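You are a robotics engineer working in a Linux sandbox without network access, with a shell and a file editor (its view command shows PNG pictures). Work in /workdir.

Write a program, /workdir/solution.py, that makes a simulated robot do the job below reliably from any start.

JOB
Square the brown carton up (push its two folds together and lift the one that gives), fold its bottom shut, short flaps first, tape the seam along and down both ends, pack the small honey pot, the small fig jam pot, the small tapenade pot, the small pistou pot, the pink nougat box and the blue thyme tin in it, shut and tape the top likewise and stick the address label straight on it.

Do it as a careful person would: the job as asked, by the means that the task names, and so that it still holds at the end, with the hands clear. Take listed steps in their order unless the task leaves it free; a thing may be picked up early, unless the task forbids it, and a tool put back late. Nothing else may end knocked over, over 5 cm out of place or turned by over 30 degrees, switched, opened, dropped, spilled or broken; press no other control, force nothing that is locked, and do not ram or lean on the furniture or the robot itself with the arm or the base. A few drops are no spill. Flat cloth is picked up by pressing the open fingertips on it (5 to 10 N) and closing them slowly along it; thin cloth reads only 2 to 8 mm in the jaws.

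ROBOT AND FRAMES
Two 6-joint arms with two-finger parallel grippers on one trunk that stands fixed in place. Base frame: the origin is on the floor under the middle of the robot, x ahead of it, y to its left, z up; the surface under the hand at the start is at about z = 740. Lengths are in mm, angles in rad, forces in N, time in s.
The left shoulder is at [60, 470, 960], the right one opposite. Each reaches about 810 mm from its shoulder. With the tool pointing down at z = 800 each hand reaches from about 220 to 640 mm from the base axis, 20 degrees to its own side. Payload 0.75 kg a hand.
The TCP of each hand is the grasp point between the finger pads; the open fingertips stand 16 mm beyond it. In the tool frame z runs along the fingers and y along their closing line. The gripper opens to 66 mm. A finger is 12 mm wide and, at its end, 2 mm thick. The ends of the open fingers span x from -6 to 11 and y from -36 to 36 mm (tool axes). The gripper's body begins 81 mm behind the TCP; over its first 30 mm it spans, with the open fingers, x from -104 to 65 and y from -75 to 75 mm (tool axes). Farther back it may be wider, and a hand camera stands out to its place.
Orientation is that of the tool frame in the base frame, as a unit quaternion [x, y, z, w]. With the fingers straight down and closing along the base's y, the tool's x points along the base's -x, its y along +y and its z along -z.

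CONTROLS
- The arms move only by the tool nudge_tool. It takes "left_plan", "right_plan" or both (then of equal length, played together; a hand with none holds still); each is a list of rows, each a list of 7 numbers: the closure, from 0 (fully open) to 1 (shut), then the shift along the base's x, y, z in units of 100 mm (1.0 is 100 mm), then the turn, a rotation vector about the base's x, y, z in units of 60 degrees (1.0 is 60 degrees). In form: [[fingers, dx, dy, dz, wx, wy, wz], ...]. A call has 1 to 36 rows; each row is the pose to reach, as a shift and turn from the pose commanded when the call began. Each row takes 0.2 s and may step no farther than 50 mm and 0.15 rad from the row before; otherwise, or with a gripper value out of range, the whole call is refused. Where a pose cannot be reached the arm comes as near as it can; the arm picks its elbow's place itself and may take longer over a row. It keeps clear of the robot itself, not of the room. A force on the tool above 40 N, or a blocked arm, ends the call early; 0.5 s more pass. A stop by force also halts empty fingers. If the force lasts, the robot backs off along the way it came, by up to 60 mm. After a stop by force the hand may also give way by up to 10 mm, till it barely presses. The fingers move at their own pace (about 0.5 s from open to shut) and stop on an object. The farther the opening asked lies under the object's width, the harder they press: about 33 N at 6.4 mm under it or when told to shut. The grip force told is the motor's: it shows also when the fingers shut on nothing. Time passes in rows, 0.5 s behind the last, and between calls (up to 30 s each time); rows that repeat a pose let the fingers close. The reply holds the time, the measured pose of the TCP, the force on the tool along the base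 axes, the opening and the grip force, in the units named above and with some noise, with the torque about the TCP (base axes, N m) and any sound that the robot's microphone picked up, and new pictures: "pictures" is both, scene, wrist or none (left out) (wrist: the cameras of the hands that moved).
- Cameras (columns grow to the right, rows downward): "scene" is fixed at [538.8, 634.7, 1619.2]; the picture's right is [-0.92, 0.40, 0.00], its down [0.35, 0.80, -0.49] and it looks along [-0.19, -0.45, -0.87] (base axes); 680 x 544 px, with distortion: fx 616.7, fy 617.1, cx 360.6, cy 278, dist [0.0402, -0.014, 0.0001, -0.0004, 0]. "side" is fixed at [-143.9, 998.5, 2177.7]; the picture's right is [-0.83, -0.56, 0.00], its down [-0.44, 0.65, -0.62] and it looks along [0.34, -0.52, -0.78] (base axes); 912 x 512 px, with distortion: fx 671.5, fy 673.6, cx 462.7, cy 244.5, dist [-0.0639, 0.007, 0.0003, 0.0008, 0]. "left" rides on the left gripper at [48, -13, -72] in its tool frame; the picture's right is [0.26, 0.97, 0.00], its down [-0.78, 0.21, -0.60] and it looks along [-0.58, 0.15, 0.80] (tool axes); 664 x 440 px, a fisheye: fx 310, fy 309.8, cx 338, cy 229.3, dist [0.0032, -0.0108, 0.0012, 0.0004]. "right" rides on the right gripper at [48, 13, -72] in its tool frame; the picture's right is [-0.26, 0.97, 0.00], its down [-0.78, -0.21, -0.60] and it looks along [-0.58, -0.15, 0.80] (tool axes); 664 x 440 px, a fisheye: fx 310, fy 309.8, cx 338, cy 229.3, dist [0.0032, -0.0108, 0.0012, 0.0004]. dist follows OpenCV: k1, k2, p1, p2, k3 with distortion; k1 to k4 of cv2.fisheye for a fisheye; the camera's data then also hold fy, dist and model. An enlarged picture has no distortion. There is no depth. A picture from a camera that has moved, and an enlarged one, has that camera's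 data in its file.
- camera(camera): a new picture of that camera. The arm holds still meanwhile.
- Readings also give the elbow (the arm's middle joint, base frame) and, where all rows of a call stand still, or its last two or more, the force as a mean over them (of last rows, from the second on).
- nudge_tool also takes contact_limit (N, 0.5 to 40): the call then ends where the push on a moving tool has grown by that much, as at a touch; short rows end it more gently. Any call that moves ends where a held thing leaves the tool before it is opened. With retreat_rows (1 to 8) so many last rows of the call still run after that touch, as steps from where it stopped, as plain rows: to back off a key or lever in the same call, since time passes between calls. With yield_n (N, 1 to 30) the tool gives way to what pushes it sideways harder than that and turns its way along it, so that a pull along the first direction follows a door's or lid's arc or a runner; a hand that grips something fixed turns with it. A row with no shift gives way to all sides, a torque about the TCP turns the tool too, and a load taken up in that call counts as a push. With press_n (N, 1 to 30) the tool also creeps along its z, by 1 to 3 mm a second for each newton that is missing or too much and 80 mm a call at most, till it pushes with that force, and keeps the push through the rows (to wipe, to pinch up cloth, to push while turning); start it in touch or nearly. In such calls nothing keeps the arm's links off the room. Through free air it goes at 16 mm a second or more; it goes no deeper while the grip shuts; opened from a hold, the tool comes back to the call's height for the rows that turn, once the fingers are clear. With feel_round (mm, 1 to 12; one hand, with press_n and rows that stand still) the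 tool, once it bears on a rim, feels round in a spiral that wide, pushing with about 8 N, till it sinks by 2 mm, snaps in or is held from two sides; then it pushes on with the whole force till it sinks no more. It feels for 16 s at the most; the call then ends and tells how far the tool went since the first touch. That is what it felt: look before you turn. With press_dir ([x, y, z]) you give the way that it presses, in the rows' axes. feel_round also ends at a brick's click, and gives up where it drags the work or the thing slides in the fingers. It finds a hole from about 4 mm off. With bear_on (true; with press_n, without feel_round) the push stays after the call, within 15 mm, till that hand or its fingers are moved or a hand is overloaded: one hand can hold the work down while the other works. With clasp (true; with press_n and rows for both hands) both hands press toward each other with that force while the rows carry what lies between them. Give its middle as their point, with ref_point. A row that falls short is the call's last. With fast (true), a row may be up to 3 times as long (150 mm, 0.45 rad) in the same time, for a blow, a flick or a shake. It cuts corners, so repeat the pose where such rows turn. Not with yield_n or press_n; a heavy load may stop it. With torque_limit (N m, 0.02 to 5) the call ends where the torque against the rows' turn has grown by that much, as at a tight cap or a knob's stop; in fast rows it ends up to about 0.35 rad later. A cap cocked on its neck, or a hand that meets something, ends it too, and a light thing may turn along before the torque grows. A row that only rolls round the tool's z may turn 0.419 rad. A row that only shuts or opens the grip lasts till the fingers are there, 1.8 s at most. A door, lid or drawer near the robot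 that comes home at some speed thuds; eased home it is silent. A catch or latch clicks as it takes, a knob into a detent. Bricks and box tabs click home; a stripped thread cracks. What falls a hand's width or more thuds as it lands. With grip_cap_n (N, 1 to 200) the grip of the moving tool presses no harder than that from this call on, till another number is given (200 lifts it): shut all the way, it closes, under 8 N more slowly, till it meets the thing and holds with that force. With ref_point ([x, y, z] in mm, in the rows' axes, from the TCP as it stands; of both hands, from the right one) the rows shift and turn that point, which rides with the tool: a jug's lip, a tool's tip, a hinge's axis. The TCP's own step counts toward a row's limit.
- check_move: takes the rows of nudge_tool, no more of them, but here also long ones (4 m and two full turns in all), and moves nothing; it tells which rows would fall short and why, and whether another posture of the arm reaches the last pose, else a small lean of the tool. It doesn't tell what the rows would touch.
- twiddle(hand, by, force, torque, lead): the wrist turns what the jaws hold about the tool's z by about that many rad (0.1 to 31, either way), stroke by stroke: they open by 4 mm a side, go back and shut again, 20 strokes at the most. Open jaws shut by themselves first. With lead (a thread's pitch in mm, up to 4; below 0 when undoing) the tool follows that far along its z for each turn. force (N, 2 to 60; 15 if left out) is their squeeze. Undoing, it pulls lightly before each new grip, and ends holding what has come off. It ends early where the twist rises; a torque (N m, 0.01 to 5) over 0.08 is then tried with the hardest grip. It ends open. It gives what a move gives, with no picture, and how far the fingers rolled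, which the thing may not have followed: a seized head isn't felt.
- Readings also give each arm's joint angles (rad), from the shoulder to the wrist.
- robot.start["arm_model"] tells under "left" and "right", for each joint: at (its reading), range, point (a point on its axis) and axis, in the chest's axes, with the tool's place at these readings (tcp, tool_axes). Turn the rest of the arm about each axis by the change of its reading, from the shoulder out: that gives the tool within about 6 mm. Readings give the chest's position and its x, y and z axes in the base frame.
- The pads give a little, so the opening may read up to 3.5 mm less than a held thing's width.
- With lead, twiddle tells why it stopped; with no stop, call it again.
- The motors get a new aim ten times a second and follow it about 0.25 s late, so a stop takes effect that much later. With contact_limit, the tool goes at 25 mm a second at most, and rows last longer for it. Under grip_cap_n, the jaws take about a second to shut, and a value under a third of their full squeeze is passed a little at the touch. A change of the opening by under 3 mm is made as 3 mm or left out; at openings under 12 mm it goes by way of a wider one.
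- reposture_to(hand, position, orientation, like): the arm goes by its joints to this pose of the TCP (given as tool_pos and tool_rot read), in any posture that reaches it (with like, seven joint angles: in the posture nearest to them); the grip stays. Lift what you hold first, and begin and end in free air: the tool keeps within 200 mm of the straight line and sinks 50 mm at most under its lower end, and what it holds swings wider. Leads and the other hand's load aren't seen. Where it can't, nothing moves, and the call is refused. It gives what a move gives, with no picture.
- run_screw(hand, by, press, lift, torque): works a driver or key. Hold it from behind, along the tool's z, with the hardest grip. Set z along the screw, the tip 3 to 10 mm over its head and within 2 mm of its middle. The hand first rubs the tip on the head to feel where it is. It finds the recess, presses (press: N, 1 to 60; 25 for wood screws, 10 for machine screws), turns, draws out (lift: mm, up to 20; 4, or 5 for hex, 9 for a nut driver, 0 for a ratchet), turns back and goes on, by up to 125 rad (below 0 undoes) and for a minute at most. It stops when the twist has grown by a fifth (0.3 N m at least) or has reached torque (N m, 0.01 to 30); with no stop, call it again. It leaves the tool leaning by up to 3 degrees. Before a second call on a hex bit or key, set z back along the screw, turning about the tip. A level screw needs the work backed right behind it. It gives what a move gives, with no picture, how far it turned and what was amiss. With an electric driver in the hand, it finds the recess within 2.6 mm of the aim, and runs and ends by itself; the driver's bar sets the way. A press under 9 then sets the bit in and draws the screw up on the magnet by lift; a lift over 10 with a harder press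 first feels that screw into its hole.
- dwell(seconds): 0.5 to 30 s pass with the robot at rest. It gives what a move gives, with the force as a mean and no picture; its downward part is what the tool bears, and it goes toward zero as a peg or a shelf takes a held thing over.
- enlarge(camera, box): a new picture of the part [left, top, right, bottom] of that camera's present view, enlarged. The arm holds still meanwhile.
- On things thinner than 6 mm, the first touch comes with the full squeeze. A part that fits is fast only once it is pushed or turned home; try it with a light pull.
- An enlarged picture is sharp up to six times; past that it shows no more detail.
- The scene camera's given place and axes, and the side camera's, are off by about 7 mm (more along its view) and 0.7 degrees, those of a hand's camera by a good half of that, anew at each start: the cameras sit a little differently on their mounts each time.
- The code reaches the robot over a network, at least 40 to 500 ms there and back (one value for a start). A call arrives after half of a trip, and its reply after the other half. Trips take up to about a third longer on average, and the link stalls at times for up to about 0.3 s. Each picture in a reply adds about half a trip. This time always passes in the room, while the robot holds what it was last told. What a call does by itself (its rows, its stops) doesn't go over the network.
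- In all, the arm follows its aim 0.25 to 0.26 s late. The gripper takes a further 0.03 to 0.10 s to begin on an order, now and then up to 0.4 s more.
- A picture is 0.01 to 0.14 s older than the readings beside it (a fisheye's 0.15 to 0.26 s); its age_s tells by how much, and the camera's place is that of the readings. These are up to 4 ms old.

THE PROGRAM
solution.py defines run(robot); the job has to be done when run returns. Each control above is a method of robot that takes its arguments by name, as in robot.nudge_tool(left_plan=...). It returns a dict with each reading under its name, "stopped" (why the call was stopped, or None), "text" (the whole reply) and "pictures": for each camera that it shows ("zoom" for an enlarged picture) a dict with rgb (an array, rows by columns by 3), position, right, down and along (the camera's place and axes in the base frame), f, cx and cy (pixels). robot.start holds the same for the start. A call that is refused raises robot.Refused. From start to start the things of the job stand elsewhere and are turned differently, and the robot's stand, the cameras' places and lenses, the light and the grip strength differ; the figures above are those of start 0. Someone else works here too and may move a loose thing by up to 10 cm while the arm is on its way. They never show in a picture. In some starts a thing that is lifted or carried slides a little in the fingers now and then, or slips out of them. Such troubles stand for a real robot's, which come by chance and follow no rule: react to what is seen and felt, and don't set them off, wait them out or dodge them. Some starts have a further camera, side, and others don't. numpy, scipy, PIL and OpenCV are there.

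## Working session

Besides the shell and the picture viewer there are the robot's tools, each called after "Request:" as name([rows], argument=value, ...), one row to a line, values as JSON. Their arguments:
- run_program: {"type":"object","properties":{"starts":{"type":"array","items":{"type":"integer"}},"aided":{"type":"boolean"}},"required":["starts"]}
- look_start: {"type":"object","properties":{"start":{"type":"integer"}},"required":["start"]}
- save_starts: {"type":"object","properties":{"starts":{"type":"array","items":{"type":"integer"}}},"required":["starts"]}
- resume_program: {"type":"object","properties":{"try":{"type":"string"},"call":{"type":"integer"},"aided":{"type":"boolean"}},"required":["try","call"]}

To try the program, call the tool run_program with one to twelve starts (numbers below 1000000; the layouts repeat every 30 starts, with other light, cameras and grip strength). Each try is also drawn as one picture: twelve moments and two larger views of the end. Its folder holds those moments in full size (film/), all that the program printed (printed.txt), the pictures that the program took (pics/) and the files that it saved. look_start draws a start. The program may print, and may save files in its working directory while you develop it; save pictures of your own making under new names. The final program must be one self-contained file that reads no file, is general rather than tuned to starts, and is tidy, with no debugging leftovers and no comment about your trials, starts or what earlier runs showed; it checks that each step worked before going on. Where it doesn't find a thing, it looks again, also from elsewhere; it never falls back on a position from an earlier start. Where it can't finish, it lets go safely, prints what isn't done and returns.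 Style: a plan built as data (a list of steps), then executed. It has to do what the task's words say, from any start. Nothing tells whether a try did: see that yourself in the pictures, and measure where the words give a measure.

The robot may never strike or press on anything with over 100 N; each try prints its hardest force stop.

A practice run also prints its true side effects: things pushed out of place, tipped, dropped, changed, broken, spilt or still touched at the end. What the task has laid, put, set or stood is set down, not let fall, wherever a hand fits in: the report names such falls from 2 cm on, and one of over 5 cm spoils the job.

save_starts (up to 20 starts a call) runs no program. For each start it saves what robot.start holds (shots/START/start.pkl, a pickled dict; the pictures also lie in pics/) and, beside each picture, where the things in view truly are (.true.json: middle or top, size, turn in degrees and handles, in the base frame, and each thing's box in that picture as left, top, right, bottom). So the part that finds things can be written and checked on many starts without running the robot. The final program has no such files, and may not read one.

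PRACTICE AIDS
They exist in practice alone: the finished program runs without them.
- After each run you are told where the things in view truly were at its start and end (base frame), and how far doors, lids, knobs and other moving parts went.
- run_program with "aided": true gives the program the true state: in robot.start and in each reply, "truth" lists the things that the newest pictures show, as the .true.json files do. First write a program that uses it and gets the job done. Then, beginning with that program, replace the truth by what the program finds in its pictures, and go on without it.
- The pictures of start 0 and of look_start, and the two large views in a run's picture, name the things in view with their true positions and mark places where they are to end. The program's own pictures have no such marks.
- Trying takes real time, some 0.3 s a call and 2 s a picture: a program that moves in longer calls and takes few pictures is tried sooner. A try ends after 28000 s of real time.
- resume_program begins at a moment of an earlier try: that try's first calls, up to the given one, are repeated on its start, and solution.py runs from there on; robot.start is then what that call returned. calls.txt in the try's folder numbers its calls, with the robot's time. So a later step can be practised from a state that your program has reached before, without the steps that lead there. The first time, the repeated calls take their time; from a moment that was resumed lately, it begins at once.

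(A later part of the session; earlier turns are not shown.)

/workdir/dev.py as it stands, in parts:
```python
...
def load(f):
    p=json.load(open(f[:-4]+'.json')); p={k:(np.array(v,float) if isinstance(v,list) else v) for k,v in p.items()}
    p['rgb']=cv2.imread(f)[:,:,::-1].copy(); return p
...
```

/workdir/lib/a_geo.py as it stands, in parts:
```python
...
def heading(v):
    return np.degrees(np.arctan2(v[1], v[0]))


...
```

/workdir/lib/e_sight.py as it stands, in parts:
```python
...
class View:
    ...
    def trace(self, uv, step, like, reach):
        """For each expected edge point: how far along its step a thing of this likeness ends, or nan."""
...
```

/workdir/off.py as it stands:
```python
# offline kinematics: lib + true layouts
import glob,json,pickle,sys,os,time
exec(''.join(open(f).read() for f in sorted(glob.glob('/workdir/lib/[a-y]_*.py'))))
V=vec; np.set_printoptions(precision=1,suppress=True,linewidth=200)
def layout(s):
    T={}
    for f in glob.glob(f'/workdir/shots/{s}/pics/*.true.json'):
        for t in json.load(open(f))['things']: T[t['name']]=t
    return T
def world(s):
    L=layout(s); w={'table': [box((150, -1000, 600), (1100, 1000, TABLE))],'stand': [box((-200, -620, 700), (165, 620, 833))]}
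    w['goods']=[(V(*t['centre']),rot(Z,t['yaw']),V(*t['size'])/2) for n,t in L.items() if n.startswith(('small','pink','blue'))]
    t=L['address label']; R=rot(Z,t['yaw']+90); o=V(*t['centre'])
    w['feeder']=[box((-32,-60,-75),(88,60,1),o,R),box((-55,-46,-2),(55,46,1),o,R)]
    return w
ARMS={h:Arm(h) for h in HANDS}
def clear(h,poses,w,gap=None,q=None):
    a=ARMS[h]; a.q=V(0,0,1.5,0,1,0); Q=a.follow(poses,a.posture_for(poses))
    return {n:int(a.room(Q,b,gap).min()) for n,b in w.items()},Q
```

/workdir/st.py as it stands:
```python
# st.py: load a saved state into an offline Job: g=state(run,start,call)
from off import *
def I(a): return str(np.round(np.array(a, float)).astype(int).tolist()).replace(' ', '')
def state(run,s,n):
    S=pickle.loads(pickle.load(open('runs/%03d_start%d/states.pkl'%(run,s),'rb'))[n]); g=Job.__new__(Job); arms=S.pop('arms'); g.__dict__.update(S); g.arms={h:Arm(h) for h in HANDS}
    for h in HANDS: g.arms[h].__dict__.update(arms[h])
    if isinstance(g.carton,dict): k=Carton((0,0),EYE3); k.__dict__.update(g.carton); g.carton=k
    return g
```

```bash
cd /workdir && cat lib/f_eyes.py lib/z_dev.py; cat t56.py; cat t51.py
```

```text
# ---------------------------------------------------------------- finding things

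def flat_edges():
    """The outline of the flat carton's upper layer, with the slots between its flaps."""
    half = [(42, 105.4), (42, 102.3), (138.5, 102.3), (138.5, -82.2), (48, -82.2), (48, -88.3), (142.3, -88.3),
            (142.3, -292.7), (45.5, -292.7), (45.5, -295.5)]
    return polygon([(x, y, TABLE + np.interp(y, (-85, 105), (13.5, 7))) for x, y in [(-x, y) for x, y in half] + half[::-1]], 8)


def finger_edges():
    """The two edges that the hand's camera sees of each open finger, in the tool's frame."""
    t = np.linspace(.12, 1, 14)[:, None]
    lines = (vec(4.96, 29.98, 12), vec(-4.14, 32.35, -14), -X - Y), (vec(11.6, 31.16, 12), vec(17.14, 41.55, -14), X + Y)
    return np.concatenate([np.stack([a + (b - a) * t, unit(b - a) + 0 * t, out + 0 * t]) * [1, s, 1] for a, b, out in lines for s in (-1, 1)], 1)


FLAT_EDGES, FINGER_EDGES = flat_edges(), finger_edges()
ARM_SPREAD = vec(1, 1, 1, 2, 2, 4, 4, 4, 4, .4, .4, .4, .4, .4, .4, .2, .2, .2)


def fit_camera(view, camera, edges, like, spread):
    """Shift and turn a camera until the edges lie on those in its picture. Gives the change and the match."""
    view, found = copy.copy(view), []

    def nudged(x):
        return camera[0] + x[:3], expm(np.radians(x[3:])) @ camera[1]

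    def measure(x, reach):
        view.camera = nudged(x)
        found.append(Match(view, edges, like, reach))
        return lambda x: found[-1].misfit(edges[0], nudged(x))

    x = refine(np.zeros(6), spread, measure, (25, 18, 12, 8, 5, 3, 3))
    return x, found[-1]


def camera_mount(views):
    """How a hand's camera is off its given place, from where it sees the open fingers."""
    view = copy.copy(views[0])
    view.rgb, view.free = np.mean([v.rgb for v in views], 0), np.ones_like(view.free)
    return fit_camera(view, view.mount, FINGER_EDGES, dark, vec(2.6, 2.6, 2.6, .15, .15, .15))[0]


def find_flat(view, place, span):
    """The flat carton's rough place, and its outline in this picture."""
    place, _ = search([view], FLAT_EDGES, brown, place, span, 14)
    return place, fit_camera(view, view.camera, moved(FLAT_EDGES, place), brown, vec(20, 20, 20, 4, 4, 4))[1]


def calibration(matches, mounts, place):
    """The errors of both arms and the flat carton's place that explain all views of it, and each view's misfit."""
    def misfits(x):
        points, errors = moved(FLAT_EDGES, x[36:])[0], dict(zip(HANDS, (x[:18], x[18:36])))
        return [m.misfit(points, m.view.pose(errors[m.view.arm.name])) for m in matches]

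    x = np.r_[np.zeros(12), mounts['left'], np.zeros(12), mounts['right'], place]
    x = refine(x, np.r_[ARM_SPREAD, ARM_SPREAD, 50, 50, 20], lambda *_: lambda x: np.concatenate(misfits(x)), (200, 60, 20, 6, 3, 3))
    return dict(zip(HANDS, (x[:18], x[18:36]))), x[36:], np.array([np.median(abs(r)) for r in misfits(x)])


# Views of the flat carton that tell the joints' errors apart: azimuth, elevation, distance, roll, wrist posture.
CALIBRATION_VIEWS = [(140, 55, 260, 150, 0), (200, 35, 390, 90, 0), (110, 40, 340, 120, 0), (120, 45, 390, 15, 0),
                     (130, 35, 410, -105, 1), (90, 40, 390, 165, 1), (80, 35, 400, -75, 1)]


class Eyes(Rig):
    """Takes the hands' cameras to where they see things, and keeps what is known of these."""

    def __init__(self, robot):
        super().__init__(robot)
        self.flat = self.carton = self.gun = self.label = None
        self.goods, self.packed, self.guesses = {}, {}, []

    def viewpoint(self, hand, point, azimuth, elevation, distance, roll, pitch=24):
        """The pose from which a hand's camera looks at a point; the azimuth runs from ahead round the hand's own side."""
        s = SIDE[hand]
        away = vec(cos(elevation) * cos(azimuth), s * cos(elevation) * sin(azimuth), sin(elevation))
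        R = aim(-away, Z) @ rot(Z, roll * s) @ rot(Y, pitch)
        return point + away * distance - R @ vec(48, 0, -72), R, 0

    def view(self, hand):
        self.call('dwell', seconds=.5)
        return View(self.arms[hand], self.arms[OTHER[hand]], self.call('camera', camera=hand)['pictures'][hand])

    def look(self, hand, point, azimuth, elevation, distance):
        """A view of a point from about this direction, from a place that is easy to get to."""
        arm, options = self.arms[hand], []
        for a, e, roll in product((0, -20, 20, -45, 45), (0, -12, 12, -24), range(0, 360, 30)):
            pose = self.viewpoint(hand, point, azimuth + a, elevation + e, distance, roll, 18)
            try:
                postures = arm.joints(*pose[:2])
            except Trouble:
                continue
            options += [(abs(a) / 30 + abs(e) / 12 + abs(sin(roll)) / 2 + norm(q - arm.q) / 2, wrist, q, pose) for wrist, q in enumerate(postures)
                        if (q > LIMITS[:, 0] + .15).all() and (q < LIMITS[:, 1] - .15).all() and abs(q[4]) > .3 and .75 < q[2] < 2.6]
        boxes = self.obstacles(hand)
        for _, wrist, q, pose in sorted(options, key=lambda o: o[0]):
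            if arm.room(q[None], boxes, 66).min() > 28:
                self.travel(hand, pose, wrist=wrist)
                return self.view(hand)
        raise Trouble(f'the {hand} hand has no place to look from')

    def find(self, what, measure, hand, point, azimuth, elevation, distance):
        """Look from one direction after another till measure makes something of a view."""
        for turn, rise, farther in ((0, 0, 1), (-55, -10, 1.1), (50, -15, 1.1), (0, 15, 1.4), (-80, -25, 1.4)):
            try:
                found = measure(self.look(hand, point, azimuth + turn, min(elevation + rise, 88), distance * farther))
            except Trouble:
                continue
            if found is not None:
                return found
        raise Trouble(f'{what} is not to be seen')

    def calibrate(self):
        """Find the flat carton and use it as the target that shows how the arms' readings are off."""
        self.things['unknown'] = [box((150, -1000, TABLE), (1100, 1000, TABLE + 90))]
        place, span = vec(420, 95, 5), (110, 110, 30)
        place, _ = find_flat(self.view('right'), place, span)
        matches, mounts = [], {}
        for hand in HANDS[::-1]:
            views = []
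            for *where, wrist in CALIBRATION_VIEWS:
                origin, axes = frame(place)
                try:
                    self.travel(hand, self.viewpoint(hand, origin - 95 * axes[:, 1], *where), wrist=wrist)
                except Trouble:
                    continue
                views.append(self.view(hand))
                match = find_flat(views[-1], place, (110, 110, 30))[1]
                if match.share > .45:
                    matches.append(match)
            if sum(m.view.arm.name == hand for m in matches) < 4:
                raise Trouble(f'the {hand} camera did not see the flat carton')
            mounts[hand] = camera_mount(views)
            self.travel(hand, self.viewpoint(hand, vec(450, 380 * SIDE[hand], 770), 180, 75, 300, 180))
        errors, self.flat, misfits = calibration(matches, mounts, place)
        if np.sort(misfits)[-2] > 1.6:
            raise Trouble('the views of the flat carton disagree')
        for hand, arm in self.arms.items():
            arm.errors = errors[hand]
            arm.goal = arm.pose()
        self.things['carton'] = flat_boxes(self.flat)

    def survey(self):
        """Find the label on its feeder, the tape gun, and the goods on their board."""
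        self.label = self.find('the label', lambda view: place_label(view, vec(500, -290, 0), (130, 110, 35)), 'right', vec(500, -285, LABEL_TOP), 180, 70, 420)
        self.things['feeder'] = feeder_boxes(self.label)
        self.see_gun(self.label + vec(80, -190, 0), (110, 80, 35), 380)
        for name in GOODS:
            if name not in self.goods:
                self.see_good(name, np.mean([*self.goods.values()], 0) if self.goods else vec(430, 410, 0), 420)
        middle, size, turn = cv2.minAreaRect(np.float32([place[:2] for place in self.goods.values()]))
        half = vec(*size) / 2 + 45
        self.things['board'] = [box((*-half, 0), (*half, BOARD - TABLE), *frame((*middle, turn)))]
        del self.things['unknown']

    def expect(self, carton):
        self.carton, self.things['carton'] = carton, carton.boxes()
        return carton

    def see_flat(self):
        origin, axes = frame(self.flat)
        self.flat = self.find('the flat carton', lambda view: place_flat(view, self.flat), 'right', origin - 95 * axes[:, 1], 150, 58, 330)
        self.things['carton'] = flat_boxes(self.flat)
        return self.flat

    def see_carton(self, hand):
        point = vec(*self.carton.middle[:2], (TABLE + max(b[0][2] for b in self.carton.boxes()) + 55) / 2)

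        def measure(view):
            return next(filter(None, (place_carton(view, guess) for guess in [self.carton, *self.guesses])), None)

        self.expect(self.find('the carton', measure, hand, point, 125, 50, 420))
        self.guesses = []
        return self.carton

    def see_gun(self, place, span, distance):
        origin, axes = frame(place, GUN_LEVEL)
        self.gun = self.find('the tape gun', lambda view: place_gun(view, place, span), 'right', origin + axes @ vec(-160, 40, 0), 150, 65, distance)
        self.things['gun'] = gun_boxes(self.gun)

    def see_good(self, name, place, distance):
        """Find one of the goods near a place, and note where the others are that are not packed yet."""
        def measure(view):
            seen = {other: place_good(view, other, self.goods.get(other, place), 120 if other in self.goods else 200, BOARD)
                    for other in GOODS if other not in self.packed}
            for other, found in seen.items():
                if found is not None:
                    self.goods[other], self.things[other] = found, [good_box(other, found)]
            return seen[name]

        return self.find(f'the {name}', measure, 'left', vec(*place[:2], BOARD + 30), 170, 70, distance)

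import pickle, time, traceback
np.set_printoptions(precision=1, suppress=True, linewidth=200)
V = vec
def I(a): return str(np.round(np.array(a, float)).astype(int).tolist()).replace(' ', '')
class Dev(Job):
    def __init__(s, robot):
        s.n = 0; s.log = {}; s.metas = {}; s.top = False; s.gauge = np.zeros(3); s.step = 0; s.known = {}; s.tag = ''; s.trace = []
        Job.__init__(s, robot); s.note({})
        if STATE:
            arms = STATE.pop('arms'); s.__dict__.update(STATE)
            for h in HANDS: s.arms[h].__dict__.update(arms[h])
            s.note({})
    def note(s, r):
        Job.note(s, r); T = s.last.get('truth') or []
        s.now = {t['name']: t for t in (T['things'] if isinstance(T, dict) else T)}; s.known.update(s.now)
    def call(s, name, **k):
        r = Job.call(s, name, **k); s.n += 1
        extra = [l for l in r['text'].split('\n') if l and not l.startswith(('stops so far', 'stopped in', 'clock', 'left_', 'right_', 'chest', 'left joints', 'right joints'))]
        s.trace.append(dict(n=s.n, step=s.step, name=name, t=s.last['clock'], extra=extra, truth=s.now, goal={h: a.goal for h, a in s.arms.items()}, lag={h: s.lag(h) for h in HANDS}, pose={h: a.pose() for h, a in s.arms.items()}, gap={h: a.gap for h, a in s.arms.items()}, force={h: s.last[h + '_ft_force'] for h in HANDS}, torque={h: s.last[h + '_ft_torque'] for h in HANDS}, rlag=s.lag('right', -GUN_HOLD @ GUN_GRIP), grasp={h: s.last[h + '_grasp_force'] for h in HANDS}))
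        if r['stopped']: print(f'#{s.n} STOPPED', end=' ')
        return r
    def go(s, *a, **k):
        Job.go(s, *a, **k); s.trace[-1].update(lag={h: s.lag(h) for h in HANDS}, rlag=s.lag('right', -GUN_HOLD @ GUN_GRIP))
    def save(s):
        s.log[s.n] = pickle.dumps({**{k: v for k, v in s.__dict__.items() if k not in ('robot', 'guesses', 'last', 'log', 'metas', 'trace', 'arms', 'carton', 'now')}, 'carton': s.carton and s.carton.__dict__, 'arms': {h: a.__dict__ for h, a in s.arms.items()}})
        if not DRY: pickle.dump(s.log, open('states.pkl', 'wb')); pickle.dump(s.metas, open('metas.pkl', 'wb')); pickle.dump(s.trace, open('trace.pkl', 'wb'))
    def view(s, hand):
        s.call('dwell', seconds=.5); pic = s.call('camera', camera=hand)['pictures'][hand]
        s.metas[s.n] = dict(h=hand, tag=s.tag, step=s.step, pic={k: v for k, v in pic.items() if k != 'rgb'}, truth=s.now, gauge=s.gauge, top=s.top, flat=s.flat, gun=s.gun, label=s.label, goods=dict(s.goods),
                            carton=s.carton and dict(s.carton.__dict__), **{k: {h: getattr(a, k) for h, a in s.arms.items()} for k in ('q', 'gap', 'errors', 'cargo', 'grip')})
        return None if DRY else View(s.arms[hand], s.arms[OTHER[hand]], pic)
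    def watch(s, rows):
        if not DRY: return
        Qs = {h: s.arms[h].follow(rows[h], s.arms[h].q) for h in rows}
        for h, Q in Qs.items():
            a = s.arms[h]; gap = 66 * (1 - rows[h][-1][2]) if not len(a.cargo) else 30; w = {}
            if ((Q < LIMITS[:, 0] + .03) | (Q > LIMITS[:, 1] - .03)).any() or abs(Q[:, 4]).min() < .25 or Q[:, 2].min() < .72 or abs(np.diff(Q, axis=0, prepend=a.q[None])).max() > .5: NEAR.append((s.step, h[0], 'LIMIT', int(np.degrees(min(np.minimum(Q - LIMITS[:, 0], LIMITS[:, 1] - Q).min(), abs(Q[:, 4]).min() - .25, Q[:, 2].min() - .72))), s.n, I(np.degrees(Q[[0, -1]]))))
            for name, bs in s.things.items():
                if name not in SKIP and name != PLAN[s.step][2].get('name') and (name, PLAN[s.step][1]) != ('gun', 'take_gun'):
                    d = a.room(Q, bs, gap).min()
                    if d < 8: NEAR.append((s.step, h[0], name, round(d), s.n, ''))
            o = OTHER[h]; d = min(a.room(Q[k:k + 1], s.arms[o].boxes(Qs[o][k] if o in Qs else None), gap).min() for k in range(0, len(Q), 2))
            if d < 12 and PLAN[s.step][1] != 'tape': NEAR.append((s.step, h[0], 'arm', round(d), s.n, ''))
    # ---- truth in the calibrated frame
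    def point(s, p): return rot(Z, s.gauge[2]) @ V(*p) + V(*s.gauge[:2], 0)
    def place(s, name, turn=0, off=(0, 0, 0)):
        t = s.known[name]; a = t['yaw'] + turn + s.gauge[2]; return V(*(s.point(t['centre']) + rot(Z, a) @ off)[:2], a)
    def true_carton(s, k):
        ends = ('top', 'bottom') if s.top else ('bottom', 'top'); W = dict(left='front', right='back', far='right' if s.top else 'left', near='left' if s.top else 'right'); T = s.now
        def make(x): return k.but(k.middle[:2] + x[:2], rot(Z, x[2]) @ k.axes, x[3])
        def res(x):
            c = make(x); r = [x / 1000]
            for n, w in W.items():
                t = T.get('brown carton' + (f' {w} wall' if w != 'front' else ''))
                if t: r.append(c.wall(n)[0] - s.point(t['centre']))
                for e, end in zip((1, -1), ends):
                    t = T.get(f'brown carton {w} {end} flap')
                    if t: r.append(c.flap(n, 0, e)[0] - s.point(t['pivot']))
            return np.concatenate(r)
        o = least_squares(res, np.zeros(4)); c = make(o.x)
        return c.but(**{n: T[f'brown carton {w} {ends[0]} flap']['now'] for n, w in W.items() if f'brown carton {w} {ends[0]} flap' in T}), o.x, abs(o.fun).max(), len(o.fun) // 3 - 1
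    def calibrate(s):
        if DRY:
            s.things['unknown'] = []; s.flat = s.place('brown carton', 90); s.things['carton'] = flat_boxes(s.flat); return
        s.tag = 'cal'; Job.calibrate(s)
        if not s.known: return
        t = s.place('brown carton', 90); s.gauge[2] = s.flat[2] - t[2]; s.gauge[:2] = s.flat[:2] - s.point(V(*t[:2], 0))[:2]
    def look(s, hand, *a):
        s.tag = 'look'; return Job.look(s, hand, *a)
    def other_end(s): Job.other_end(s); s.top = True
    def true_good(s, n):
        name = [m for m in s.known if n in m][0]; t = s.known[name]; p = s.place(name, 90 * (t['size'][0] < t['size'][1])); p[2] *= GOODS[n] is not POT; return p
def noted(tag, *args):
    if not DRY: m = G.metas[G.n]; m['tag'] = tag; m.setdefault('asked', []).append((tag, *args))
def near(p, place, span): return p if (abs(p - place)[:2] <= np.broadcast_to(span, 3)[:2]).all() else None
REAL = dict(flat=place_flat, carton=place_carton, gun=place_gun, label=place_label, good=place_good, tape=is_taped)
def report(what, f, name, true, lim=(5, 5, 2.5)):
    if f is None: print(f'({what} unseen #{G.n})', end=' ')
    elif any(name in n for n in G.now):
        e = f - true(); e[2] = wrap(e[2], 180)
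        if (abs(e) > lim).any(): print(f'({what} err {I(e)} #{G.n})', end=' ')
    return f
def place_flat(view, place):
    noted('flat', place)
    return place if DRY else report('flat', REAL['flat'](view, place), 'carton back wall', lambda: G.place('brown carton', 90))
def place_carton(view, carton):
    noted('carton')
    if DRY: return carton
    c = REAL['carton'](view, carton)
    if c is None: print(f'(carton unseen #{G.n})', end=' '); return c
    d = np.r_[(c.middle - carton.middle)[:2], np.degrees(logm(c.axes @ carton.axes.T))[2], c.skew, [c.flaps[n] - carton.flaps[n] for n in FLAPS]]
    if (abs(d) > (20, 20, 5, 8, 9, 9, 6, 6)).any(): print(f'(carton off {I(d)})', end=' ')
    if G.now:
        t, x, r, n = G.true_carton(c); e = np.r_[-x[:3], c.skew - x[3], [c.flaps[n] - t.flaps[n] for n in FLAPS]]
        if n > 2 and (r > 6 or (abs(e) > (5, 6.5, 2.2, 4, 9, 9, 7, 7)).any()): print(f'(carton err {I(e)} res {r:.0f} #{G.n})', end=' ')
    return c
def place_gun(view, place, span):
    noted('gun', place, span)
    if not DRY: return report('gun', REAL['gun'](view, place, span), 'tape gun', lambda: G.place('red tape gun', 0, (141.5, -50.5, 0)), (8, 8, 2.5))
    if 'red tape gun' not in G.known: G.known['red tape gun'] = dict(centre=V(*G.known['address label']['centre']) + (-52 - 40 * (SN % 3 - 1), -141, 0), yaw=0)
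    return G.place('red tape gun', 0, (141.5, -50.5, 0))
def place_label(view, place, span, level=LABEL_TOP):
    noted('label', place, span, level)
    if DRY: return G.place('address label', 90) if level == LABEL_TOP else place
    f = report('label', REAL['label'](view, place, span, level), 'address label', lambda: G.place('address label', 90))
    if level != LABEL_TOP and f is not None: print('label', I(f - place), end=' ')
    return f
def place_good(view, name, place, span, foot):
    noted('good', name, place, span, foot)
    if DRY: return V(*place[:2], 0) if foot != BOARD else G.true_good(name)
    f = REAL['good'](view, name, place, span, foot)
    if f is None and span > 50 and name != PLAN[G.step][2].get('name'): return f
    if f is not None and foot != BOARD and norm(f[:2] - place[:2]) > 8: print(f'(in {I(f[:2] - place[:2])})', end=' ')
    return report(name, f, name, lambda: G.true_good(name), (5, 5, 4))
def is_taped(view, carton, part):
    noted('tape', part); ok = DRY or REAL['tape'](view, carton, part)
    if not ok: print(f'({part} unseen #{G.n})', end=' ')
    return ok
NEAR = []; SKIP = ('carton', 'table')
def run(robot):
    global G
    G = g = Dev(robot)
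    if isinstance(g.carton, dict): k = Carton((0, 0), EYE3); k.__dict__.update(g.carton); g.carton = k
    if STATE and 'holding' not in STATE: g.holding = PLAN[g.step][1] in ('take_gun', 'tape')
    try:
        for g.step in range(g.step, min(LAST + 1, len(PLAN))):
            g.save(); print(f'{g.step}#{g.n}', end=' ')
            if not g.attempt(*PLAN[g.step]):
                print('\nDRY TROUBLE' if DRY else 'GAVE UP', g.step, g.n); g.give_up(); g.n += .5; return
        g.step += 1; print(f'[end] #{g.n} {g.last["clock"]:.0f}s')
    finally: g.save()
from t52 import *
def true_roller(v):
    p,R=v.arm.pose() if v.arm.name=='right' else None,None
def roller_true(v):
    a=Arm('right'); a.q=v.m['q']['right']; a.errors=v.m['errors']['right']; p,R=a.pose(); G=R@GUN_GRIP.T; k=v.m['truth'].get('red tape gun')
    h=tpoint(v,k['handles'][0]); d=unit(tpoint(v,k['centre'])-h); w=unit(G[:,2]-d*(G[:,2]@d)); u=rot(w,-10.36)@d; r=h+234.5*u-33.5*np.cross(w,u)
    return (r-v.carton.at(0,0,RIM+14))@v.carton.axes
def rim(view,carton,x,z=0):
    arc=np.array([(-12.3*cos(a),-25,RIM+14+z+12.3*sin(a)) for a in range(-40,41,8)])
    grid=np.stack(np.meshgrid(x+np.arange(-20,20.1,.7),np.arange(-28,28.1,.7),[0],indexing='ij'),-1).reshape(-1,1,3)
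    light=np.log(view.rgb[...,0]+12)
    def at(p): return sample(light,view.project(carton.middle+(grid+p)@carton.axes.T))
    score=np.clip(np.minimum(at(arc+3.5*Y),at(arc-4*Y))-at(arc),-.2,.8).mean(1)
    return grid[score.argmax(),0,:2],score.max(),grid[score.argmax()]+arc
if __name__=='__main__':
    vs=views(78,5,lambda m:m['tag']=='gunleft'); ims=[]
    for k in (2,3):
        v=vs[k]; t=roller_true(v); p,s,arc=rim(v,v.carton,t[0],t[2]); print(I(t),p,s)
        im=bgr(v,False); dots(im,v.project(v.carton.middle+arc@v.carton.axes.T),(0,255,0),.8); dots(im,v.project(np.array([v.carton.at(x,0,RIM+2) for x in range(-100,101,5)])),(255,0,0),.8); ims.append(im[40:300,:400])
    show(ims,2,1.6)
# t51.py RUN starts : compact in-hand drift of the gun during tape
from st import *
run=int(sys.argv[1])
for s in map(int,sys.argv[2].split(',')):
  T=pickle.load(open(f'runs/{run:03d}_start{s}/trace.pkl','rb')); S=pickle.load(open(f'runs/{run:03d}_start{s}/states.pkl','rb'))
  for step in (9,25):
    n0=[n for n in S if pickle.loads(S[n])['step']==step]
    if not n0: continue
    g=state(run,s,n0[0]); c=g.carton; pt=lambda p: rot(Z,g.gauge[2])@V(*p)+V(*g.gauge[:2],0); rows=[]; snaps=[]
    for i,t in enumerate([t for t in T if t['step']==step and t['name']=='nudge_tool'][1:18]):
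        k=t['truth'].get('red tape gun'); p,R=t['pose']['right']; G=R@GUN_GRIP.T
        if any('snap' in e for e in t['extra']): snaps.append(i)
        if not k: rows.append([np.nan]*8); continue
        h=pt(k['handles'][0]); d=unit(pt(k['centre'])-h); w=unit(G[:,2]-d*(G[:,2]@d)); u=rot(w,-10.36)@d; r=h+234.5*u-33.5*np.cross(w,u)
        e=G.T@(h-p); uu=G.T@u
        rows.append([*((r-c.at(0,0,RIM+14))@c.axes),np.degrees(np.arctan2(uu[1],uu[0])),e[0]+36.5,e[2]-5,np.degrees(np.arcsin(uu[2])),t['gap']['right']])
    rows=np.nan_to_num(np.array(rows),nan=-999); print(s,step,'grasp %.0f'%[t for t in T if t['step']==step][0].get('grasp',{'right':0})['right'],'snaps',snaps)
    for name,j in (('x',0),('y',1),('z',2),('twist',3),('slid',4),('w',5),('nod',6)):
        if len(sys.argv)<4 or name in sys.argv[3].split(','): print('  %-5s'%name,' '.join('%4d'%round(v) for v in rows[:16,j]))
```

```bash
cd /workdir && cat exp/over.py; python3 t51.py 73 1,2,5,11,20,24 x,y,z,twist,nod,slid; python3 t56.py
```

```text
def rt(self, pitch):
    count = [0]
    def go(*a, **k):
        Dev.go(self, *a, **k); count[0] += 1
        if count[0] in (2, 4, 6, 9, 11, 12, 13, 15):
            self.tag = 'gunhand'; self.view('right'); self.tag = 'gunleft'; self.view('left')
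    self.tag = 'gunhand'; self.view('right')
    self.go = go
    try: Job.roll_tape(self, pitch)
    finally: del self.go
    g = G; g.save(); raise SystemExit
Dev.roll_tape = rt
_run = run
def run(robot):
    try: _run(robot)
    except SystemExit: pass
1 9 grasp 32 snaps [10]
  x      127  119  119  119   98  118  117  117   64   18  -84  -98  -62  -48  -43  -14
  y        2   -3   -5   -5    2    0   -4   -7   13    0   30   26   20   17   19   32
  z      -53  -54  -54  -17   12  -19  -36  -46  -40  -46    1    1   13   13    2    2
  twist    0   15   16   17    1    1    0   10    1   22    0    4    0    0    1    8
  slid    -2    3    4    4    4    3    3    7    8   14    9   10   11   11   10   12
  nod     -1   -1   -1   -1   -2   -3   -2   -4   -6   -8  -10  -10  -12  -11  -11  -13
2 9 grasp 24 snaps [15]
  x      128  121  122  123   98   97   97   64   60  -97  -96 -126 -122 -123 -122 -133
  y        0   -2   -3   -1    5    8    8    1    1    4    5   -6   15   18   18   20
  z      -54  -56  -57  -20    9    0    0    1    1    0    6  -20  -29  -29  -60  -56
  twist    0   16   18   18    1   -3   -3   -3   -3   -2   -1   -1  -16  -17  -17  -18
  slid    -2    4    5    5    7    6    6    6    6    5    6    5   11   10   11   10
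  nod      0   -1   -2   -2   -2   -3   -3   -2   -2   -2   -2   -2   -8   -8   -8   -9
2 25 grasp 24 snaps [9]
  x      127  123  125  124   94   93   93   62   55  -99  -99 -126 -124 -124 -125 -133
  y        3    7    7    7   15   20   20   13   16   20   22    9   28   28   26   32
  z      -59  -59  -59  -21    7    1    1    2    2    1    5  -21  -28  -28  -62  -56
  twist    0   17   19   20    0   -5   -5   -3   -3   -3   -2   -1  -17  -18  -18  -18
  slid     3    8    9    9   11   11   11   10   10   10   10   10   15   15   15   15
  nod     -2   -4   -4   -3   -6   -6   -7   -6   -5   -8   -7   -7  -12  -11  -11  -12
5 9 grasp 33 snaps [15]
  x      128  123  123  124  100   98   99   72   68  -89  -96 -125 -121 -121 -121 -129
  y       12    7    3    5   12   11   12    3    6    4    8   -3    4    6    7    7
  z      -56  -57  -58  -20    7    0    0    1    1    0    8  -17  -16  -16  -48  -52
  twist    0   15   17   17    1   -2   -3   -1   -1    0   -1    0  -12  -12  -13  -14
  slid     3    6    7    7    9    8    8    8    8    7    8    9   11   10   11   11
  nod     -3   -4   -3   -3   -4   -3   -4   -3   -3   -3   -3   -3   -3   -4   -4   -5
5 25 grasp 32 snaps [13]
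  x      130  123  123  123  100  105  105   69   68  -89  -96 -124  -77  -65  -54  -38
  y        0   -2   -5   -5    0    1    1    0   -2   -2    1  -10  -15  -14  -12   -8
  z      -55  -54  -54  -12   14    0    0    0    0    0   11  -15   16   17    2    1
  twist    0   15   17   17    1   -1   -1    0    0   -1    0   -1   -3   -3    0    3
  slid     0    5    5    5    2    2    2    2    2    2    3    3    3    3    3    2
  nod      0   -1   -1    0   -2   -1   -1   -2   -1   -2   -1   -1   -2   -2   -2    0
11 9 grasp 28 snaps [15]
  x      128  120  122  121   98   96   96   79   66  -89  -97 -126 -124 -124 -125 -132
  y       -2   -5   -8   -7    4    7    7    0    4    3    5   -4    8    8   13   13
  z      -58  -59  -59  -21    7    1    1    0    1    0    6  -19  -28  -29  -59  -56
  twist    0   14   16   16    1   -3   -4    0   -1   -1   -1   -1  -15  -15  -16  -17
  slid     2    7    7    7   10    8    8    8    7    7    7    7   10   11   11   11
  nod      0   -1    0    0   -2   -2   -3   -3   -2   -2   -2   -2   -5   -5   -6   -6
11 25 grasp 28 snaps [14, 15]
  x      128  121  122  120   98   97   96   60   56 -101  -99 -127 -124 -124 -125 -131
  y       -6   -6   -7   -5    6    8    8    3    5    3    5   -5    6    9    9   12
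  z      -60  -58  -58  -23    6    0    1    1    1    1    3  -23  -28  -28  -61  -59
  twist    0   15   16   17    0   -4   -4   -4   -3   -4   -2   -2  -16  -16  -17  -17
  slid     2    7    7    7    9    9    8    9    8    7    8    8   11   12   12   12
  nod      0   -2   -2   -2   -3   -3   -3   -3   -3   -2   -2   -3   -6   -6   -6   -6
20 9 grasp 26 snaps [15]
  x      126  122  122  120   93   93   92   70   61  -96  -99 -130 -123 -124 -123 -131
  y       -4   -6   -7   -8    7    7    7    0    4    3    6   -7    5    8    9   11
  z      -56  -58  -58  -20    9    1    2    0    1    0    4  -23  -28  -28  -58  -57
  twist    0   16   17   17    1   -3   -3   -1   -1   -1   -1   -1  -14  -15  -15  -15
  slid     0    5    6    5    7    6    6    6    6    6    6    5    9    9   10    9
  nod      1    0   -1   -1   -3   -2   -2   -3   -2   -2   -2   -2   -5   -6   -5   -6
20 25 grasp 27 snaps [15]
  x      125  121  122  121   95   98  100   60   59  -98 -101 -131 -122 -124 -124 -132
  y       -2    0    0   -1    9    9    9    7    7    5    8    1   10   12   12   15
  z      -54  -53  -54  -18   11    1    0    0    0    1    6  -20  -22  -23  -54  -54
  twist   -1   16   17   18    1   -3   -2   -2   -2   -2   -1   -2  -14  -15  -16  -16
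  slid     0    4    5    5    7    6    6    6    6    6    6    6    9    9    9   10
  nod      0   -2   -2   -2   -4   -3   -3   -3   -3   -3   -2   -3   -5   -6   -6   -6
24 9 grasp 30 snaps [15]
  x      131  120  120  123  102  102  103   76   69  -88  -94 -124 -123 -123 -123 -131
  y        0   -5   -4   -5    7    7    6    2    5    6    4   -6    4    7    8   13
  z      -55  -54  -54  -19    9    0    0    0    1    0    9  -17  -25  -25  -54  -55
  twist    0   14   15   16    1   -2   -2    0   -1    0    0    0  -13  -15  -14  -15
  slid     1    4    4    5    7    7    7    6    6    5    7    7   10   10   10   10
  nod      0    0    0    0   -2   -2   -2   -2   -2   -2   -2   -2   -5   -6   -5   -6
24 25 grasp 30 snaps [15]
  x      126  121  120  123   96   96   96   56   55 -105  -98 -128 -124 -124 -124 -129
  y       -1   -1   -3   -2   10   12   13   11    9    8   10    0    8    8   10    8
  z      -60  -58  -58  -22    6    0    1    1    1    1    5  -22  -26  -27  -57  -58
  twist    0   15   16   18    1   -4   -4   -4   -4   -4   -1   -1  -15  -15  -16  -15
  slid     3    6    7    7    9    9    8    8    9    8   10    9   13   13   14   13
  nod      0   -1   -1   -1   -4   -3   -4   -4   -4   -3   -4   -4   -6   -6   -6   -6
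[99,11,9] [97.1 12.6] 0.7025823
[74,5,0] [71.1  4.2] 0.41704062
```

```bash
cd /workdir && rm exp/over.py && cat > t57.py <<'E'
# t57.py RUN starts : roller lag (readings) during tape, carton frame
from st import *
run=int(sys.argv[1])
for s in map(int,sys.argv[2].split(',')):
  T=pickle.load(open(f'runs/{run:03d}_start{s}/trace.pkl','rb')); S=pickle.load(open(f'runs/{run:03d}_start{s}/states.pkl','rb'))
  for step in (9,25):
    n0=[n for n in S if pickle.loads(S[n])['step']==step]
    if not n0: continue
    g=state(run,s,n0[0]); c=g.carton
    rows=np.array([t['rlag']@c.axes for t in T if t['step']==step and t['name']=='nudge_tool'][1:17]); print(s,step,I([*c.middle[:2],heading(c.axes[:,0])]))
    for j in range(3): print('  lag%s '%'xyz'[j],' '.join('%4d'%round(v) for v in rows[:,j]))
E
python3 t57.py 73 2,5,11,20,24
```

```text
2 9 [386,-39,2]
  lagx    -2   -7   -4   -7   -1    4    4   10    6    4    1    0    3    2    3    9
  lagy     2   -7   -8   -7    2    4    4   -2    0    2    5    4    3    4    4    5
  lagz    -3    4    5    2   -2    0    0   -1   -1   -2    2    3    4    6    8    9
2 25 [398,-30,1]
  lagx    -2   -7   -7   -9   -1    6    7   11    4    5   -1    1    4    2    3    8
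  lagy     0   -5   -7   -5    1    3    2   -3    3   -1    3    2    2    3    2    4
  lagz    -3    5    7    5   -2    3    0    0    0   -1    3    2    6    7    7    8
5 9 [389,-39,1]
  lagx    -3   -5   -4   -5   -2    2    3   10    6    4    0    0   -4    1    1    7
  lagy     1   -7   -9   -8    2    5    3   -3    0    0    3    2    6    5    5    5
  lagz    -1    5    6    3   -2    4    0    0    0    0    3    3    7    8    9    8
5 25 [400,-31,1]
  lagx    -2   -5   -4   -6   -1    2    3    5    5    5    0    2   17   18   22   27
  lagy     0   -7   -9   -7   -1    2    3    0    0    0    4    3   -4   -3   -1   10
  lagz    -2    6    8    9   -1   -1    0   -1   -1   -2    5    5   13   14   20   29
11 9 [382,-33,-1]
  lagx    -3   -4   -4   -6   -1    3    4   16    5    5    1    0    1    1    3    6
  lagy     0   -7   -8   -8    1    4    3   -5    1    1    3    3    2    2    5    6
  lagz    -3    4    5    3   -1    2    0    1    1    0    3    2    3    4    8    7
11 25 [400,-31,0]
  lagx    -2   -5   -3   -7    0    4    5   10    5    4   -1    1    0    2    2    7
  lagy    -3  -10  -10  -10   -1    3    2   -3    0    0    2    0    0    1    1    4
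  lagz    -4    4    6    0   -3    2    0   -2   -2   -2    1    1    4    6    6    6
20 9 [386,-40,-2]
  lagx    -3   -6   -4   -7   -4    0    0   11    2    1   -2   -2   -1    1    1    5
  lagy    -1   -7   -9   -9    1    2    2   -4    1    0    2    0    0    0    2    1
  lagz    -3    3    5    1   -3    1    0    0    1    0    0    0    1    3    5    5
20 25 [401,-30,0]
  lagx    -4   -6   -4   -6   -2    2    3    4    3    3   -2   -1   -1    2    1    6
  lagy     0   -7   -9   -9    1    3    3    1    1   -1    3    3    4    4    4    5
  lagz    -1    6    8    3    0    2    0   -2   -2   -2    3    3    6    8    9    8
24 9 [386,-36,-1]
  lagx    -1   -4   -2   -4    0    2    2   11    6    4    1    2   -2    2    2    7
  lagy    -1   -8   -8   -8    0    2    1   -3    0    1    2    1    2    1    3    5
  lagz    -1    6    7    2   -1    3    0   -1    0   -1    3    3    2    5    8    7
24 25 [402,-31,1]
  lagx    -5   -6   -5   -7   -3    2    3    4    3    1   -1   -1   -3    2    1    6
  lagy     1   -6   -9   -7    0    3    3    0    0    1    3    2    3    2    3    3
  lagz    -4    4    6    2   -3    3    0   -2   -2   -3    3    1    2    4    7    5
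```

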